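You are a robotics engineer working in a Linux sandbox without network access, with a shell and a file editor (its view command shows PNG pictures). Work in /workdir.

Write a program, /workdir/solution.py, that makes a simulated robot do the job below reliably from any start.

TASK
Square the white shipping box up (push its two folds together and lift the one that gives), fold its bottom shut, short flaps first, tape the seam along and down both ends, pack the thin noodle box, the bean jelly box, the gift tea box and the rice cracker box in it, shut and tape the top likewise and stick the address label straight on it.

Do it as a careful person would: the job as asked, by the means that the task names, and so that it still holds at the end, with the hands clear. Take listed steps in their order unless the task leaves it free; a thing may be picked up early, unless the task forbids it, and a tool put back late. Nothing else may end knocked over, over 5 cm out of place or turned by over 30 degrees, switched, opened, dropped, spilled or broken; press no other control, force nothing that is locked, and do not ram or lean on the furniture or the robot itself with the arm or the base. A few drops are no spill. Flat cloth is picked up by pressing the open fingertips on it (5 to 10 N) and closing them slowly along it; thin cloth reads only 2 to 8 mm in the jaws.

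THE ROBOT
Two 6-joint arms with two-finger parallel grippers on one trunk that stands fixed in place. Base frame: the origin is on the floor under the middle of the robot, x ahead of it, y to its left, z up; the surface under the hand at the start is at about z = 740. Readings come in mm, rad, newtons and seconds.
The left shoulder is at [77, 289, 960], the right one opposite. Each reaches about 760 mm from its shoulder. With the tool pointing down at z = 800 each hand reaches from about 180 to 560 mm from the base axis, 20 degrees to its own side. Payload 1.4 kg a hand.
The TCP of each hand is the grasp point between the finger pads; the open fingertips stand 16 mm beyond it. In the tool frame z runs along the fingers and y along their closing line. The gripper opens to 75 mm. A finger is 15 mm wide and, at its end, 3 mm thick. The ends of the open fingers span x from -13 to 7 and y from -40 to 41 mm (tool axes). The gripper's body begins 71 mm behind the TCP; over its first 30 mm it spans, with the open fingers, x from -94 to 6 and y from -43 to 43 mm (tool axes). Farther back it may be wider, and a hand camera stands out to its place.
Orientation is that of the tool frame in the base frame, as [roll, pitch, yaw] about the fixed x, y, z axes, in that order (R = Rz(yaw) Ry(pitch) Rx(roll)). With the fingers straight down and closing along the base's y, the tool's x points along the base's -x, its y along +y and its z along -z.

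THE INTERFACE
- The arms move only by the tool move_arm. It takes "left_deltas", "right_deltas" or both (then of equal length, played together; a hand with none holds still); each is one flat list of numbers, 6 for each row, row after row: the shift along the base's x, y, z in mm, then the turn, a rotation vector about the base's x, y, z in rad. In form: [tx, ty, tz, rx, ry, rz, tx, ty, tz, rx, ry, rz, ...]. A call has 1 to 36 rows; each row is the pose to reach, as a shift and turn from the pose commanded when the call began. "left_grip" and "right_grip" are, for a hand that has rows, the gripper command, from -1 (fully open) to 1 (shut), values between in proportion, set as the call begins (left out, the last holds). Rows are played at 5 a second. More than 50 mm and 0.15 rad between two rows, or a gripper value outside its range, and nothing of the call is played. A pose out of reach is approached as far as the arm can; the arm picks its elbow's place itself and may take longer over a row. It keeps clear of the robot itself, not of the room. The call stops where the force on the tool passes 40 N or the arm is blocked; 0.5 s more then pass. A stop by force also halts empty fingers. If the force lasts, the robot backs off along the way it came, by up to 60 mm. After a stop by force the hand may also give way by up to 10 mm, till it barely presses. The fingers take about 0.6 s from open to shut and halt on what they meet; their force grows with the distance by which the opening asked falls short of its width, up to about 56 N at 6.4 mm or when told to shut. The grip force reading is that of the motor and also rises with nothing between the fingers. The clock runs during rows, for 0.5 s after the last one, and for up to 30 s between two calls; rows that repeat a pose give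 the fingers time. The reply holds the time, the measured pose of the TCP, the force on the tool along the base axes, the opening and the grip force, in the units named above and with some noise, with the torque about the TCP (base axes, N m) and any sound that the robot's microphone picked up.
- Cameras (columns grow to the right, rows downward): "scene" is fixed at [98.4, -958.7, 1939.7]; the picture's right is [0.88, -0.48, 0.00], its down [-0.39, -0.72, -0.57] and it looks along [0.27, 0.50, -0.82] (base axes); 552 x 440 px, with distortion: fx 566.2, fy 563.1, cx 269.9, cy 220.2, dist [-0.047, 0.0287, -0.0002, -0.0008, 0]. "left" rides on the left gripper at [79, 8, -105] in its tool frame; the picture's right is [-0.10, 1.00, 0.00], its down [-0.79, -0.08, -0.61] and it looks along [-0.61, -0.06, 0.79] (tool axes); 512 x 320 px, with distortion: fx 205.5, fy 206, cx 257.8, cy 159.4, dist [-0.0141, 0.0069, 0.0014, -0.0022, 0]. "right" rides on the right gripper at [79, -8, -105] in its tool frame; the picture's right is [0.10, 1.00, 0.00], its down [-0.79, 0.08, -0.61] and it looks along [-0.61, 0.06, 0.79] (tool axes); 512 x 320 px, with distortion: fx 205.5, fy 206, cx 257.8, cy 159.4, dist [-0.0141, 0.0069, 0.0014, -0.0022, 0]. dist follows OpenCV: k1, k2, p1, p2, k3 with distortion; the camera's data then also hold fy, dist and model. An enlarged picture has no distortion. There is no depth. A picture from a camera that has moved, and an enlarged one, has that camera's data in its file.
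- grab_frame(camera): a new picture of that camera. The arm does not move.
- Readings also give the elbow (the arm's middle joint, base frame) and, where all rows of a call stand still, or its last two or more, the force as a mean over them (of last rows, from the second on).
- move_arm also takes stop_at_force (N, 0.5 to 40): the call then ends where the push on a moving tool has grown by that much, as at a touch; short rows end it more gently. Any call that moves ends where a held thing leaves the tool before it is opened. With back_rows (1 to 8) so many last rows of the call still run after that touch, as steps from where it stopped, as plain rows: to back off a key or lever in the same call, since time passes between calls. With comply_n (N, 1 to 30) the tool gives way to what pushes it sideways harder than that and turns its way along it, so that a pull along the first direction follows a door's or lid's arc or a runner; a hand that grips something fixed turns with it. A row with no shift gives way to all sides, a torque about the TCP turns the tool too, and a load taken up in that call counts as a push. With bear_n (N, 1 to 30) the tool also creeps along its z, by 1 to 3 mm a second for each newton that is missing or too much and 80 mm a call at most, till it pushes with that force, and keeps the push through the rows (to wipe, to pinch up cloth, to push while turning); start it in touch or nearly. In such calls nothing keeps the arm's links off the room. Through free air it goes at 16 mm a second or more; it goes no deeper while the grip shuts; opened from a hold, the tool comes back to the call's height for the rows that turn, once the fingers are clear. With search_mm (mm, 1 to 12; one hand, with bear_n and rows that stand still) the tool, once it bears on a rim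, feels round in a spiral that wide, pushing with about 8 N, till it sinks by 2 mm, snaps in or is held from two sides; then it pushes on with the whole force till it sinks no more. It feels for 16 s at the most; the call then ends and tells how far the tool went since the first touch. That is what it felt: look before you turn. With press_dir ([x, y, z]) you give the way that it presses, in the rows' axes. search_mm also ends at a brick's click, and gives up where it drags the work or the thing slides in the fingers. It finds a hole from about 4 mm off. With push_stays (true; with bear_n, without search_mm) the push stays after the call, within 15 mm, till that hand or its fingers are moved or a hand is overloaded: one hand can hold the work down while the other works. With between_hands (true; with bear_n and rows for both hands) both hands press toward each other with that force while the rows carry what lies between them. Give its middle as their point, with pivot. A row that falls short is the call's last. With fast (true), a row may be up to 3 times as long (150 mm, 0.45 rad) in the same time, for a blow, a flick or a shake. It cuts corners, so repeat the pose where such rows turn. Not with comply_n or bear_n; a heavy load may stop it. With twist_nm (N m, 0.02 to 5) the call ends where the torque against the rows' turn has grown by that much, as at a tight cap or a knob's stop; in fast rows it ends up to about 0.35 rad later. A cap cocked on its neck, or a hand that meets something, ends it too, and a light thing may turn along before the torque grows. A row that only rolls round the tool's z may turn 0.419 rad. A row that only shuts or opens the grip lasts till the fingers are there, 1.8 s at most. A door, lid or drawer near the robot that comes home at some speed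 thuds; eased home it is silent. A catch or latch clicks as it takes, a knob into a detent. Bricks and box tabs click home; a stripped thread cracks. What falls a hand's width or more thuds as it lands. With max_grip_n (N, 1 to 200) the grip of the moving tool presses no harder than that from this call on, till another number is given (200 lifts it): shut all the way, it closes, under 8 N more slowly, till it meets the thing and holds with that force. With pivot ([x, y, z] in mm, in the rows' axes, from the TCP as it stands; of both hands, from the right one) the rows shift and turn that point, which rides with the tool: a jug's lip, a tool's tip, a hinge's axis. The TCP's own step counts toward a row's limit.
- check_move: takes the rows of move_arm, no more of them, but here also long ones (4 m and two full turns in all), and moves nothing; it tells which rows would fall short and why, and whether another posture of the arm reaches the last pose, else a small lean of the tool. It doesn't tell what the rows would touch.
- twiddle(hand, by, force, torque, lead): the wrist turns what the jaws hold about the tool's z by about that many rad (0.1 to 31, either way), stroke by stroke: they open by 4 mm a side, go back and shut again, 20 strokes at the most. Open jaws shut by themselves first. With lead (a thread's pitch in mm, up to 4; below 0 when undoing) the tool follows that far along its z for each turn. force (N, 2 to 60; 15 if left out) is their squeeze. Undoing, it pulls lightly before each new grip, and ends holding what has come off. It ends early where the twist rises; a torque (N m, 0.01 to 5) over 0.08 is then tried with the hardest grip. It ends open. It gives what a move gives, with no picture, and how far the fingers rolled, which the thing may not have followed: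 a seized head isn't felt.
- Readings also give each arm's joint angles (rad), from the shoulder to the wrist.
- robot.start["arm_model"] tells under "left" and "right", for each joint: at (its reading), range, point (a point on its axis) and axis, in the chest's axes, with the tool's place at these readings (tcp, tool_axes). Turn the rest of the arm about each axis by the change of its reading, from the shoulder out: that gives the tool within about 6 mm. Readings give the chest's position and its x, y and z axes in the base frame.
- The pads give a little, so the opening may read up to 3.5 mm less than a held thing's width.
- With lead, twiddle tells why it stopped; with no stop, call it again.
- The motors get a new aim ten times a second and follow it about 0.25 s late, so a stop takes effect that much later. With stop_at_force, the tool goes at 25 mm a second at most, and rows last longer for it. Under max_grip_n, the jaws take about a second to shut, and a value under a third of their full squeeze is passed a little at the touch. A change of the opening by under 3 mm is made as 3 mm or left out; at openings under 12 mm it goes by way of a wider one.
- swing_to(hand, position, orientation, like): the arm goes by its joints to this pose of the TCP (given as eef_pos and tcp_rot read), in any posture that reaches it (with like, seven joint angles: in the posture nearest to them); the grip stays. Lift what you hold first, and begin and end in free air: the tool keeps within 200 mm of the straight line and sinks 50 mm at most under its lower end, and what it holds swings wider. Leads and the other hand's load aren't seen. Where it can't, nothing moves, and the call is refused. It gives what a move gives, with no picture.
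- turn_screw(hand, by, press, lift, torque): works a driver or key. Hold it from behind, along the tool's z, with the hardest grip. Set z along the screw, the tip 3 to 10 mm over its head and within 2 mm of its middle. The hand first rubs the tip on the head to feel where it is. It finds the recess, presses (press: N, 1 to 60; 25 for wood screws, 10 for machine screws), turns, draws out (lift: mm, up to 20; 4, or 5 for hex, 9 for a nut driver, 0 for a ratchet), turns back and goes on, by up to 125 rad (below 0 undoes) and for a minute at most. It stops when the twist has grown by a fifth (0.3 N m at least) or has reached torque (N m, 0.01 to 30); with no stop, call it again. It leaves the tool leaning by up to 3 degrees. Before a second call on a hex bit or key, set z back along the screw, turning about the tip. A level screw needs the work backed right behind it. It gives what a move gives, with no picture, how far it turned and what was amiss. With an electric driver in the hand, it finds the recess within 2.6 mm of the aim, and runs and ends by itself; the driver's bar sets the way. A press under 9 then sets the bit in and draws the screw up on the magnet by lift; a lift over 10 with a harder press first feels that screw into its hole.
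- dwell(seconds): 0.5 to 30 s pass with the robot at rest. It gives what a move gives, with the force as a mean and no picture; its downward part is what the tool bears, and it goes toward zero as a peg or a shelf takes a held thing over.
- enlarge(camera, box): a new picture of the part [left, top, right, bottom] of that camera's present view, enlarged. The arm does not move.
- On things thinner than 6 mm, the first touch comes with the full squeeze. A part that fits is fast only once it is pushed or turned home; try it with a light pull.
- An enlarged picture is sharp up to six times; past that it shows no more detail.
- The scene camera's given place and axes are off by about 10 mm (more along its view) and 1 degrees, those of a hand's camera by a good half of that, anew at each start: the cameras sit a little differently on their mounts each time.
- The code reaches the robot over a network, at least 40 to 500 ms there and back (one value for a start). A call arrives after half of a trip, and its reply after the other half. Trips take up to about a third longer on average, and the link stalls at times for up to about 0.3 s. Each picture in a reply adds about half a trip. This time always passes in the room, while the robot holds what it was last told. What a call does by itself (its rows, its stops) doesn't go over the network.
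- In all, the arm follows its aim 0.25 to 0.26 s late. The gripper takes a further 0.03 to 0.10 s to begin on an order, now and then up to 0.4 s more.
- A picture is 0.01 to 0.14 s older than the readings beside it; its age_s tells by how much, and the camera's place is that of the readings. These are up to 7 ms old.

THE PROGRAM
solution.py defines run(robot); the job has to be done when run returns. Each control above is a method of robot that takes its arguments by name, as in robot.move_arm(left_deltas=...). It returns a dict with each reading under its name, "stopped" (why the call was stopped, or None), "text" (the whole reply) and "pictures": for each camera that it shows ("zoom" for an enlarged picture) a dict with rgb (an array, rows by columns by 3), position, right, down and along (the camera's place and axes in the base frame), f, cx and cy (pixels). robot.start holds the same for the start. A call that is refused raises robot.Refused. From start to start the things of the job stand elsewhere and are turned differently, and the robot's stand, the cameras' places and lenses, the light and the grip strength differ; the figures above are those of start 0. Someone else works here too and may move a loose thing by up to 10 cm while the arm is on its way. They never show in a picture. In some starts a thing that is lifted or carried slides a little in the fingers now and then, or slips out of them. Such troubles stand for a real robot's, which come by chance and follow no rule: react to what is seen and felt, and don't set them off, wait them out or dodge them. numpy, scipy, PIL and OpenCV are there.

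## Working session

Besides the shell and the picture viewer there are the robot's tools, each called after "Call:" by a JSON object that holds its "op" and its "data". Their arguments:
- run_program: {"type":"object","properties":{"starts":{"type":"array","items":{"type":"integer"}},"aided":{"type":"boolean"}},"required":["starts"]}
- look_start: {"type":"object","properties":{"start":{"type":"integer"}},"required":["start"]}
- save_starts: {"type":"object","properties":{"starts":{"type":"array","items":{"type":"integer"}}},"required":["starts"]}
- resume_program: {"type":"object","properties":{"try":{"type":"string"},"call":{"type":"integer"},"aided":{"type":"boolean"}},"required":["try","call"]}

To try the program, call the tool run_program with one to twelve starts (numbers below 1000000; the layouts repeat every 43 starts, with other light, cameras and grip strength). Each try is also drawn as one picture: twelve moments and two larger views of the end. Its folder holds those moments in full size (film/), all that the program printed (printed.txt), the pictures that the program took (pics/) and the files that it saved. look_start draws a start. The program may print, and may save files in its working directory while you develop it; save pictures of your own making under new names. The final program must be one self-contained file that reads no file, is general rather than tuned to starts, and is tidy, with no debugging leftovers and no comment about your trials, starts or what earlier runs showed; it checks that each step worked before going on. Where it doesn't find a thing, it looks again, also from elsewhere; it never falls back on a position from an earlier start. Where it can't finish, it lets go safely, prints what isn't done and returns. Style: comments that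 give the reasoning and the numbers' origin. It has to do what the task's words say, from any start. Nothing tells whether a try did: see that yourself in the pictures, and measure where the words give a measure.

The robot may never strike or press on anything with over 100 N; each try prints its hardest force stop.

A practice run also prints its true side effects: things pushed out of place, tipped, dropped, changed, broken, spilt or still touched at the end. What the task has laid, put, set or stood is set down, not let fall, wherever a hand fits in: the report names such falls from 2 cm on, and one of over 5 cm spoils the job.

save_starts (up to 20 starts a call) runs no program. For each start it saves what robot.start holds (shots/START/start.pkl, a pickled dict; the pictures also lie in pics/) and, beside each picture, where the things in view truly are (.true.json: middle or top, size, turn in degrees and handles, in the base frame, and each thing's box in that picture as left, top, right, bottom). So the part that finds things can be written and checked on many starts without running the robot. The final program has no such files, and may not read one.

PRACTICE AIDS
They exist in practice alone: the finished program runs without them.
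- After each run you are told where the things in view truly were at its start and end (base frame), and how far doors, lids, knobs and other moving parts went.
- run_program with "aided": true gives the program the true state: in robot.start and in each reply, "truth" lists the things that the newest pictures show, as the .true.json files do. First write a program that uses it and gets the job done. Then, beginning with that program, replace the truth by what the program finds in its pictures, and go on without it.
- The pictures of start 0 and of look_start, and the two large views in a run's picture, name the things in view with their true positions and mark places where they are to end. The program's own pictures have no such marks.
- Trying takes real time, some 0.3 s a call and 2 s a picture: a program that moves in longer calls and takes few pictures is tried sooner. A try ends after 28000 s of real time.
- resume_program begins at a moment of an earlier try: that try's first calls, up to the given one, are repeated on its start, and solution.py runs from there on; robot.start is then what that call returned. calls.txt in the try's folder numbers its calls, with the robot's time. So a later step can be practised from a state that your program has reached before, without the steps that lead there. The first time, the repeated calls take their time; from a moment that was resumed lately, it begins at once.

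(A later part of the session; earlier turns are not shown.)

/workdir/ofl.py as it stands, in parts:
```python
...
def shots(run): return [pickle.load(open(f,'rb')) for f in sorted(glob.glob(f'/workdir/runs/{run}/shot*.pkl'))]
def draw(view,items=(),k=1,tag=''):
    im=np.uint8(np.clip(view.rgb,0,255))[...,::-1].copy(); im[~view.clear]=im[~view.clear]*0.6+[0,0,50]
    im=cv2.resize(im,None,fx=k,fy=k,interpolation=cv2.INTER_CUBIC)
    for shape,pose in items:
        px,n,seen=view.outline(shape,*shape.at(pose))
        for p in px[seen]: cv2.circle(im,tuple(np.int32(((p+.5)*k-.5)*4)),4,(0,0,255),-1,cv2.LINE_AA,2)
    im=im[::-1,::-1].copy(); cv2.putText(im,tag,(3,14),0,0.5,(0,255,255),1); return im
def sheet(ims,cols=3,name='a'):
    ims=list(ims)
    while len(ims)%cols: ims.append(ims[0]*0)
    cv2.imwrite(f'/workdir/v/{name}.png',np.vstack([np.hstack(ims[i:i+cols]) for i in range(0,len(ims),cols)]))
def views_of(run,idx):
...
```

```bash
cd /workdir && cat src/steps3.py; cat dev2.py; cat ofl.py; cat mont.py; cat ed.py; cat d.sh
```

```text
from steps2 import *


def holding(item, hold, up=0.0, roll=0.0):
    """The hand's pose at an item, `up` mm higher and rolled about the item's length.

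    hold: which way along the item the hand faces, its lean along and its tilt across it, and the tips' offset."""
    way, lean, tilt, offset = hold
    ahead, (_, width, height) = way * item.u, item.size
    tips = max(height - 20, 8 + (width / 2 + 4) * abs(sind(tilt))) * Z + offset * ahead
    rolled = turn(item.u, roll)
    return by_tip(item.c + (up + width / 2 * abs(sind(roll))) * Z + rolled @ tips,
                  rolled @ turn(item.u, tilt) @ tool(sind(lean) * ahead - cosd(lean) * Z, -ahead))


def pinching(tip, ahead, slant, pitch):
    """The fingers one over the other on a label that runs `ahead`, coming in at a slant and pitched down."""
    along = turn(Z, slant) @ ahead
    return by_tip(tip, turn(cross(Z, ahead), pitch) @ tool(along, cross(Z, along)))


# The label's red band, in the frame of the label as it lies on the shut carton.
BAND = Shape(RED, border(*[(x, y, SHUT[0][2]) for x, y in ((57, -38), (57, 38), (43, 38), (43, -38), (57, -38))]), 5)


class Job(Closing):
    # ------------------------------------------------------------ packing

    def fits(self, h, item, hold, others):
        """Whether the hand reaches the item in this way without touching anything."""
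        pose, gap = holding(item, hold), item.size[1] + 16
        if np.hypot(*(pose[0] + pose[1] @ WRIST - self.arm[h].base)[:2]) > 540:         # the arm at full stretch
            return False
        parts = hand_parts(pose, gap)
        hand, body = np.vstack(parts), np.vstack(parts[2:])
        if min([(block.distance(hand[:, :3]) - hand[:, 3]).min() for block in others]
               + [(np.minimum(item.distance(body[:, :3]), body[:, 2] - TABLE) - body[:, 3]).min()]) < 4:
            return False
        return self.room(h, [pose, holding(item, hold, 60)], gap) > 0.06 and self.spare(h, pose, others, gap) > 3

    def hold_for(self, h, item, others):
        """The plainest hold in which this hand can take the item, or None. The right hand has to hold it square, to fit into the carton."""
        out = unit((item.c - self.arm[h].base) * [1, 1, 0])
        holds = [(way, lean * away, tilt * np.sign(item.v @ out), offset * away) for way in (1, -1) for away in [np.sign(way * item.u @ out)]
                 for lean in ((0, -12, 12, -24, 24, 34, 44) if h == 'left' else (0,)) for tilt in ((0, 7, 14) if h == 'left' else (0,)) for offset in (0, -12)]
        effort = lambda hold: np.abs(hold[1:]) @ [1, 2.5, 2] - 10 * hold[0] * item.u @ out
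        return next((hold for hold in sorted(holds, key=effort) if self.fits(h, item, hold, others)), None)

    def relay_for(self, item, hold, others):
        """A free place where the left hand can set the item down and the right hand can take it, or None."""
        middle = self.station[:2] + [-20, 250]
        spots = [(x, y, yaw) for x, y in grid(middle, 170, 20) for yaw in range(-150, 91, 15)]
        for x, y, yaw in sorted(spots, key=lambda s: np.hypot(*(s[:2] - middle)) + abs(s[2]) / 2):
            spot = Block((x, y, yaw + 90 * (hold[0] - 1)), item.size)
            rim = spot.outline()
            if rim[:, 0].min() > self.edge + 10 and min(block.distance(rim).min() for block in others) > 20:
                if self.fits('left', spot, hold, others) and self.hold_for('right', spot, others):
                    return spot
        return None

    def around_item(self, name):
        return self.obstacles(name) + [self.box]

    def next_move(self):
        """The item to deal with next, in the listed order as far as the hands can get at them, and how."""
        for name, item in self.goods.items():
            others = self.around_item(name)
            hold = self.hold_for('right', item, others)
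            if hold:
                return self.put_in, name, hold
            hold = self.hold_for('left', item, others)
            spot = hold and self.relay_for(item, hold, others)
            if spot:
                return self.hand_on, name, hold, spot
        return self.draw_near, max(self.goods, key=lambda name: apart([self.goods[name]], self.around_item(name)))

    def still_there(self, h, name):
        """Looks at the item from the approaching hand. Returns False if it has to be planned for anew."""
        before = self.goods[name]
        self.goods[name] = item = self.find_item(name, self.look(h), before.pose)
        return np.linalg.norm(item.c - before.c) < 8 and abs(item.yaw - before.yaw) < 6

    def take(self, h, name, hold):
        at = lambda up: holding(self.goods[name], hold, up)
        width = self.goods[name].size[1]
        self.swing(**{h: self.above(h, at(0), 260 if h == 'right' else 150)}, grip={h: 1 - (width + 18) / 37.5})
        self.move(**{h: at(60)}, hold=1)
        if not self.still_there(h, name):
            return False
        self.move(**{h: at(40)})
        self.settle(**{h: at(40)})
        self.move(**{h: at(0)}, speed=60)
        self.settle(**{h: at(0)}, within=2, tries=1)
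        self.grip(h, 1, 8, max_grip_n=14)                               # enough for 100 g, and it leaves no dent
        self.note('gripped', name, self.gap(h), width)  #dev
        if abs(self.gap(h) - width + 1) > 5:
            self.grip(h, 1 - (width + 18) / 37.5)
            self.move(**{h: at(60)}, speed=70)
            return False
        self.move(**{h: at(55)}, speed=70)
        return True

    def put(self, h, item, hold, floor=0.0, roll=0.0):
        at = lambda up: holding(item, hold, floor + up, roll)
        self.move(**{h: at(25)}, speed=100)
        self.settle(**{h: at(25)})
        self.move(**{h: at(1)}, speed=40)
        self.grip(h, 1 - (item.size[1] + 9) / 37.5, max_grip_n=200)
        self.move(**{h: at(45)}, speed=70)

    def hand_on(self, name, hold, spot):
        """The left hand, which does not reach the carton, sets the item down for the right one."""
        if self.take('left', name, hold):
            self.move(left=self.above('left', self.goal('left'), 130))
            self.swing(left=self.above('left', holding(spot, hold), 130))
            self.put('left', spot, hold)
            self.goods[name] = spot
        self.move(left=self.above('left', self.goal('left'), 150))
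        self.rest('left')

    def draw_near(self, name):
        """Draws an item that no hand can grip toward the middle of the left arm's reach."""
        item = self.goods[name]
        self.drag('left', item.at(0), 50 * unit(vec(400, 250, TABLE) - item.c), 1)
        self.rest('left')
        self.check_goods(self.look_aside())

    def put_in(self, name, hold):
        """Two stacks, lengthwise and side by side; the hand leans 10 degrees toward the middle to clear the flaps."""
        if self.take('right', name, hold):
            item, box = self.goods[name], self.box
            side = min(self.stacks, key=self.stacks.get)
            yaw = box.yaw + 180 * (item.u @ box.u < 0)
            there = lambda across: Block((*box.at(0, side * across)[:2], yaw), item.size)
            roll = 10 * side * np.sign(there(0).u @ box.u)
            over, entering = holding(there(0), hold, box.size[2] + 16), holding(there(20), hold, 120, roll / 2)
            self.move(right=self.above('right', self.goal('right'), over[0][2] - TABLE))
            self.swing(right=over)
            self.settle(right=over)
            self.move(right=entering, speed=100)
            self.put('right', there(35), hold, self.stacks[side], roll)
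            self.move(right=[entering, over], speed=120)
            self.stacks[side] += item.size[2]
            del self.goods[name]
            self.note('packed', name, look='right', truth=True)  #dev
        else:
            self.move(right=self.above('right', self.goal('right'), 260))
        self.rest('right')

    def pack(self):
        self.stacks = {1: 7.0, -1: 7.0}                                 # two layers of card
        self.check_goods(self.look_aside())
        for _ in range(24):
            step, *how = self.next_move()
            self.note(step.__name__, *[getattr(x, 'pose', x) for x in how])  #dev
            step(*how)
            if not self.goods:
                return
        raise Trouble('the hands do not get at the ' + ' and the '.join(self.goods))

    # ------------------------------------------------------------ the label

    def on_feeder(self, back, slant, up=0.0):
        """The left hand at the label's overhanging end, its tips `back` mm from the label's middle."""
        ahead = turn(Z, self.label[2]) @ X
        return pinching(vec(*self.label[:2], TABLE + 75 + up + (back - 42) / 5) - back * ahead, ahead, slant, 15)

    def stick_label(self):
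        """As the instruction card shows it: on top, along the seam and beside it."""
        self.spin(SHUT, 0)                                              # the seam now points where the left hand can lay the label
        box = self.box
        laying = lambda slant, along, up: pinching(box.at(along, 42, up), box.u, slant, 25)

        def ease(slant):
            taking = [self.on_feeder(95, slant, 60), self.on_feeder(75, slant), self.on_feeder(42, slant)]
            room = min(self.room('left', taking), self.room('left', [laying(slant, -22, 72), laying(slant, -41, 12)]))
            return min(room / 0.15, min(self.spare('left', pose, [box], 30) for pose in taking) / 15, 1) - abs(slant + 30) / 200

        for _ in range(3):
            before, slant = self.label, max(range(-60, -24, 5), key=ease)
            self.swing(left=self.in_reach('left', self.on_feeder(95, slant, 60)), hold=1, grip={'left': 0.2})
            self.label = self.find_label(self.look('left'), self.label)
            if np.abs(self.label - before).max() < 10:
                break
        self.note('label', self.label, slant, ease(slant))  #dev
        for back, speed in ((75, 150), (42, 40)):
            self.move(left=self.on_feeder(back, slant), speed=speed)
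            self.settle(left=self.on_feeder(back, slant))
        self.grip('left', 1, 8, max_grip_n=20)
        self.move(left=self.on_feeder(52, slant, 12), speed=20)
        self.move(left=self.on_feeder(100, slant, 60), speed=30)
        self.note('label off', look='left', truth=True)  #dev
        self.swing(left=laying(slant, -22, 72))
        self.settle(left=laying(slant, -22, 72))
        # The far end droops and lands first; the hand then draws back as it sinks, so that the label lies down taut.
        self.move(left=[laying(slant, *w) for w in ((-22, 58), (-32, 40), (-38, 25), (-41, 12))], speed=30)
        dab = lambda along, up, push=0: (*by_tip(box.at(along, 42, up), tool(0.2 * box.u - Z, -box.u)), -push * Z)
        dabs = lambda *places: [dab(along, *w) for along in places for w in ((13,), (0, 6), (0, 6), (13,))]
        self.swing(right=dab(45, 70)[:2], grip={'right': -0.3})
        self.move(right=dabs(45, 15, 5)[:-1], speed=60)
        self.grip('left', 0.75, max_grip_n=200)
        p, R = self.goal('left')
        self.move(left=(p - 45 * R[:, 2] + 5 * Z, R), speed=25)
        self.move(left=(p - 80 * R[:, 2] + 60 * Z, R))
        self.rest('left')
        self.move(right=[dab(5, 13)] + dabs(-20, -47) + [dab(-47, 60)], speed=60)
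        self.rest()
        box = self.find_box(SHUT)
        band = self.find('the label on the carton', lambda views: around(BAND, views, (*box.at(0, 42)[:2], box.yaw), 0.5), self.look())
        self.note('band', band[:3], box.pose, truth=True)  #dev
        if abs(band[2] - box.yaw) > 10:
            print('The label is not straight.')

    def return_gun(self):
        """Lays the gun where it was, or as near to that as the arm reaches."""
        inward = unit(self.arm['right'].base[:2] - self.home[:2])
        self.shift_gun([self.home + [*(nearer * inward), -turned] for nearer, turned in ((0, 0), (10, 8), (20, 12), (28, 18))])
        self.rest()

    def steps(self):
        return [('finding the things', self.survey), ('making room', self.make_room), ('squaring the box', self.square),
                ('standing it up', self.stand_up), ('folding the bottom shut', lambda: self.shut(STANDING, BOTTOM_UP)),
                ('taping the bottom', lambda: self.tape(BOTTOM_UP)), ('turning the box over', self.turn_over), ('packing', self.pack),
                ('folding the top shut', lambda: self.shut(OPEN, SHUT)), ('taping the top', lambda: self.tape(SHUT)),
                ('sticking the label on', self.stick_label), ('putting the tape gun back', self.return_gun)]
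"""development wrapper for the src modules"""
import sys; sys.path.insert(0,'/workdir/src')
from steps3 import *
import glob, pickle, os, time, traceback
np.set_printoptions(precision=1,suppress=True,linewidth=220)
_log=[None]
def log(*a):
    if _log[0] is None: _log[0]=open('log.txt','a')
    print(*a,file=_log[0],flush=True)
def dev(Base):
  class Dev(Base):
    def __init__(s,robot,state=None):
        if state is None: s.calls=0; s.truth={}; Base.__init__(s,robot); s.see(robot.start); s.scene=robot.start['pictures']['scene']
        else: s.__dict__.update(pickle.load(open(state,'rb'))); s.robot=robot
        s.shots=0
    def see(s,r):
        s.fresh=set()
        for t in r.get('truth') or []: k=t['name'].replace('white shipping ',''); s.truth[k]=t; s.fresh.add(k)
    def call(s,name,**a):
        r=Base.call(s,name,**a); s.calls+=1; s.see(r)
        for l in r['text'].split('\n'):
            if l.startswith('heard'): log('   ~',l,'call',s.calls)
        if name=='move_arm':
            with open('moves.txt','a') as f:
                w=[x for x in traceback.extract_stack() if '/src/steps' in x.filename or 'survey' in x.filename][-1:]
                print(s.calls,s.now['clock'],*[f'{x.name}:{x.lineno}' for x in w],*[f"{h[0]} tip={s.tip(h)} d={s.read_pose(h)[0]-s.told[h][0]} F={s.force(h)} g={s.gap(h)}" for h in HANDS if h+'_deltas' in a],r['stopped'] or '',file=f)
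        if name in ('grab_frame','enlarge'):
            pic=dict(r['pictures']['zoom' if name=='enlarge' else a['camera']]); pic['cam']=a['camera']
            pic['tag']='>'.join(f.name for f in traceback.extract_stack()[:-1] if '/src/' in f.filename and f.name not in ('look','<listcomp>'))[-40:]
            pic['state']={k:v for k,v in s.now.items() if k not in ('pictures','arm_model')}; pic['truth']=dict(s.truth); pic['fresh']=s.fresh; pic['error']={h:s.arm[h].error for h in HANDS}; pic['load']={h:s.arm[h].load for h in HANDS}; pic['call']=s.calls
            pickle.dump(pic,open(f'shot{s.shots:03d}.pkl','wb')); s.shots+=1
        return r
    def save(s,name):
        pickle.dump({k:v for k,v in s.__dict__.items() if k!='robot'},open(name+'.ck','wb')); log('## checkpoint',name,'call',s.calls,'t',s.now['clock'])
    def note(s,*a,truth=False,look=False,zoom=None):
        log(f"[{s.calls} {s.now['clock']:.0f}s]",*[round(x,2) if isinstance(x,float) else x for x in a])
        if look: s.look(look)
        if truth:
            s.zoom(zoom if zoom is not None else vec(*getattr(s,'station',(400,-250))[:2],820),520); s.angles(); s.tell(a[0])
    def tell(s,tag):
        T=s.truth; g=lambda k:(np.int32(T[k].get('centre',T[k].get('top'))).tolist(),int(T[k]['yaw']),T[k].get('tilt')) if k in s.fresh else None
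        if 'gun' in tag:
            log('      true gun',g('blue tape gun'),'expected',s.pose('right')[0]+s.pose('right')[1]@TAPING.in_tool(29*Z) if s.arm['right'].load[0] else '','gap',s.gap('right'))
        if tag=='packed': log('      true',[g(k) for k in GOODS])
        if tag in('band','label off'): log('      true label',g('address label'))
        if tag in('box','flat','pinch','top'):
            P=lambda k:vec(*T[k]['centre']); F=s.fresh
            if {'box left wall','box right wall'}<=F: log('      true box',(P('box left wall')+P('box right wall'))/2,round(heading(P('box right wall')-P('box left wall')),1))
    def rep(s,tag='',hs=HANDS):
        for h in ([hs] if isinstance(hs,str) else hs):
            p,R=s.pose(h); g,G=s.goal(h)
            log(f"{tag} t={s.now['clock']} {h[0]} tip={s.tip(h)} e={p-g} er={np.degrees(logm(R@G.T))} F={s.force(h)} g={s.gap(h)}")
    def shot(s,cam='scene'): s.call('grab_frame',camera=cam)
    def zoom(s,p,size=300):
        c=s.scene; d=np.array(p)-c['position']; z=d@c['along']; u=c['cx']+c['f']*(d@c['right'])/z; v=c['cy']+c['f']*(d@c['down'])/z; k=size/2*c['f']/z
        s.call('enlarge',camera='scene',box=[int(x) for x in (max(0,u-k*1.25),max(0,v-k),min(552,u+k*1.25),min(440,v+k))])
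    def angles(s,tag=''):
        log('   ang',tag,' '.join(f"{k.replace('box ','').replace(' flap','').replace(' bottom','B').replace(' top','T').replace(' wall','W')}={t['now']:.0f}" for k,t in sorted(s.truth.items()) if 'now' in t and k in s.fresh),
            *[(k,t.get('centre',t.get('top')),t['yaw'],t.get('tilt')) for k,t in s.truth.items() if k in s.fresh and k=='box'])
  return Dev
def go(robot,ck=None,first=0,last=99):
    """runs the steps first..last; ck = checkpoint file of an earlier try"""
    b=dev(Job)(robot,ck and f'/workdir/runs/{ck}.ck')
    for k,(name,step) in enumerate(b.steps()):
        if first<=k<=last:
            log('==',k,name)
            try: step()
            except Exception as e:
                log('FAILED',name,repr(e)[:300],' '.join(f'{f.name}:{f.lineno}' for f in traceback.extract_tb(e.__traceback__) if '/src/' in f.filename))
                b.note('end',truth=True); b.shot(); return b
            b.save(f's{k}')
    log('DONE'); return b
def resumed(robot,run):
    """the checkpoint of that run whose clock is the present one"""
    for f in glob.glob(f'/workdir/runs/{run}/*.ck'):
        if abs(pickle.load(open(f,'rb'))['now']['clock']-robot.start['clock'])<3: return f[len('/workdir/runs/'):-3]
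"""offline helpers for src modules"""
import sys,pickle,glob; sys.path.insert(0,'/workdir/src')
from vision import *
np.set_printoptions(precision=1,suppress=True,linewidth=220)
def start(n): return pickle.load(open(f'/workdir/shots/{n}/start.pkl','rb'))
def mkarms(S): return {h:Arm(S['arm_model'][h],np.array(S['chest position'])) for h in HANDS}
def mkview(pic,h,st,arms): return View(pic,h,arms,{k:np.array(st[k+'_joint angles'])[Arm.JOINTS] for k in HANDS},{k:st[k+'_finger_gap'] for k in HANDS})
def shots(run): return [pickle.load(open(f,'rb')) for f in sorted(glob.glob(f'/workdir/runs/{run}/shot*.pkl'))]
def draw(view,items=(),k=1,tag=''):
    im=np.uint8(np.clip(view.rgb,0,255))[...,::-1].copy(); im[~view.clear]=im[~view.clear]*0.6+[0,0,50]
    im=cv2.resize(im,None,fx=k,fy=k,interpolation=cv2.INTER_CUBIC)
    for shape,pose in items:
        px,n,seen=view.outline(shape,*shape.at(pose))
        for p in px[seen]: cv2.circle(im,tuple(np.int32(((p+.5)*k-.5)*4)),4,(0,0,255),-1,cv2.LINE_AA,2)
    im=im[::-1,::-1].copy(); cv2.putText(im,tag,(3,14),0,0.5,(0,255,255),1); return im
def sheet(ims,cols=3,name='a'):
    ims=list(ims)
    while len(ims)%cols: ims.append(ims[0]*0)
    cv2.imwrite(f'/workdir/v/{name}.png',np.vstack([np.hstack(ims[i:i+cols]) for i in range(0,len(ims),cols)]))
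def views_of(run,idx):
    P=shots(run); arms=mkarms(pickle.load(open(f'/workdir/runs/{run}/s0.ck','rb'))['now'] if 0 else start(0)); V=[]
    ck=sorted(glob.glob(f'/workdir/runs/{run}/*.ck'))[0]; import steps3; arms=pickle.load(open(ck,'rb'))['arm']
    for i in idx:
        p=P[i]
        for h in HANDS: arms[h].error=p['error'][h]; arms[h].load=p['load'][h]
        V.append(mkview(p,p['cam'],p['state'],arms))
    return V
import sys,glob,pickle,cv2,numpy as np
run=sorted(glob.glob('/workdir/runs/*'))[-1] if len(sys.argv)<2 or sys.argv[1]=='-' else glob.glob('/workdir/runs/'+sys.argv[1]+'*')[0]
f=sorted(glob.glob(run+'/shot*.pkl'))
idx=list(range(len(f))) if len(sys.argv)<3 or sys.argv[2]=='-' else list(eval('['+sys.argv[2]+']'))
cols=int(sys.argv[3]) if len(sys.argv)>3 else 3
W=int(sys.argv[4]) if len(sys.argv)>4 else 500; Hh=int(W*0.78)
ims=[]
for i in idx:
    if i>=len(f): continue
    p=pickle.load(open(f[i],'rb')); im=np.ascontiguousarray(p['rgb'][...,::-1])
    k=min(W/im.shape[1],Hh/im.shape[0]); im=cv2.resize(im,None,fx=k,fy=k,interpolation=cv2.INTER_AREA if k<1 else cv2.INTER_CUBIC)
    c=np.zeros((Hh,W,3),np.uint8); c[:im.shape[0],:im.shape[1]]=im[:Hh,:W]
    cv2.putText(c,f"{i} {p['cam'][0]} {p['tag']}",(3,14),0,0.5,(0,255,255),1); ims.append(c)
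while len(ims)%cols: ims.append(ims[0]*0)
cv2.imwrite('/workdir/v/a.png',np.vstack([np.hstack(ims[i:i+cols]) for i in range(0,len(ims),cols)])); print(run,len(f))
def sub(f,a,b):
    f='/workdir/'+(f if '.' in f else f'src/{f}.py'); s=open(f).read(); assert a in s,(f,a); open(f,'w').write(s.replace(a,b))
def cut(f,a,b,new):
    f='/workdir/'+(f if '.' in f else f'src/{f}.py'); s=open(f).read(); i=s.index(a); j=s.index(b,i) if b else len(s); open(f,'w').write(s[:i]+new+s[j:])
#!/bin/bash
cd /workdir; export OMP_NUM_THREADS=1 OPENBLAS_NUM_THREADS=1; python3 dry2.py 0 1 2 3 4 5 6 7 8 9 > /tmp/m1.txt 2>&1 &
timeout 570 python3 dry2.py 10 11 12 13 14 15 16 17 18 19 > /tmp/m2.txt 2>&1; wait; cat /tmp/m1.txt /tmp/m2.txt | cut -c1-${W:-420}
```

```bash
cd /workdir && cat > t6.py <<'E'
from ofl import *
import steps3
ims=[]
for run in ('065_start11','065_start7'):
    P=shots(run)
    idx=[i for i,p in enumerate(P) if 'find_box' in p['tag'] and p['cam']!='scene']
    print(run,[(i,P[i]['cam'][0],P[i]['call'],P[i]['tag'][-22:]) for i in idx])
    for v in views_of(run,idx[:4]): ims.append(draw(v,k=1.5))
sheet(ims,2)
E
python3 t6.py
```

```text
065_start11 [(53, 'l', 150, 'square>find_box'), (54, 'r', 151, 'square>find_box'), (58, 'l', 167, 'stand_up>find_box'), (59, 'r', 168, 'stand_up>find_box'), (61, 'l', 170, '<lambda>>shut>find_box'), (62, 'r', 171, '<lambda>>shut>find_box'), (66, 'r', 216, '<lambda>>shut>find_box'), (71, 'l', 250, '<lambda>>tape>find_box'), (72, 'r', 251, '<lambda>>tape>find_box'), (73, 'l', 253, 'da>>tape>find_box>find'), (74, 'r', 254, 'da>>tape>find_box>find'), (75, 'l', 256, 'nd_box>find>look_aside'), (76, 'r', 257, 'nd_box>find>look_aside'), (77, 'l', 259, 'nd_box>find>look_aside'), (78, 'l', 261, 'nd_box>find>look_aside'), (79, 'r', 264, 'nd_box>find>look_aside'),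 (80, 'r', 266, 'nd_box>find>look_aside')]
065_start7 [(53, 'l', 149, 'square>find_box'), (54, 'r', 150, 'square>find_box'), (58, 'l', 165, 'stand_up>find_box'), (59, 'r', 166, 'stand_up>find_box'), (61, 'l', 168, '<lambda>>shut>find_box'), (62, 'r', 169, '<lambda>>shut>find_box'), (66, 'r', 214, '<lambda>>shut>find_box'), (71, 'l', 247, '<lambda>>tape>find_box'), (72, 'r', 248, '<lambda>>tape>find_box'), (73, 'l', 250, 'da>>tape>find_box>find'), (74, 'r', 251, 'da>>tape>find_box>find'), (75, 'l', 253, 'nd_box>find>look_aside'), (76, 'r', 254, 'nd_box>find>look_aside'), (77, 'l', 256, 'nd_box>find>look_aside'), (78, 'l', 258, 'nd_box>find>look_aside'), (79, 'r', 261, 'nd_box>find>look_aside'), (80, 'r', 263, 'nd_box>find>look_aside')]
```

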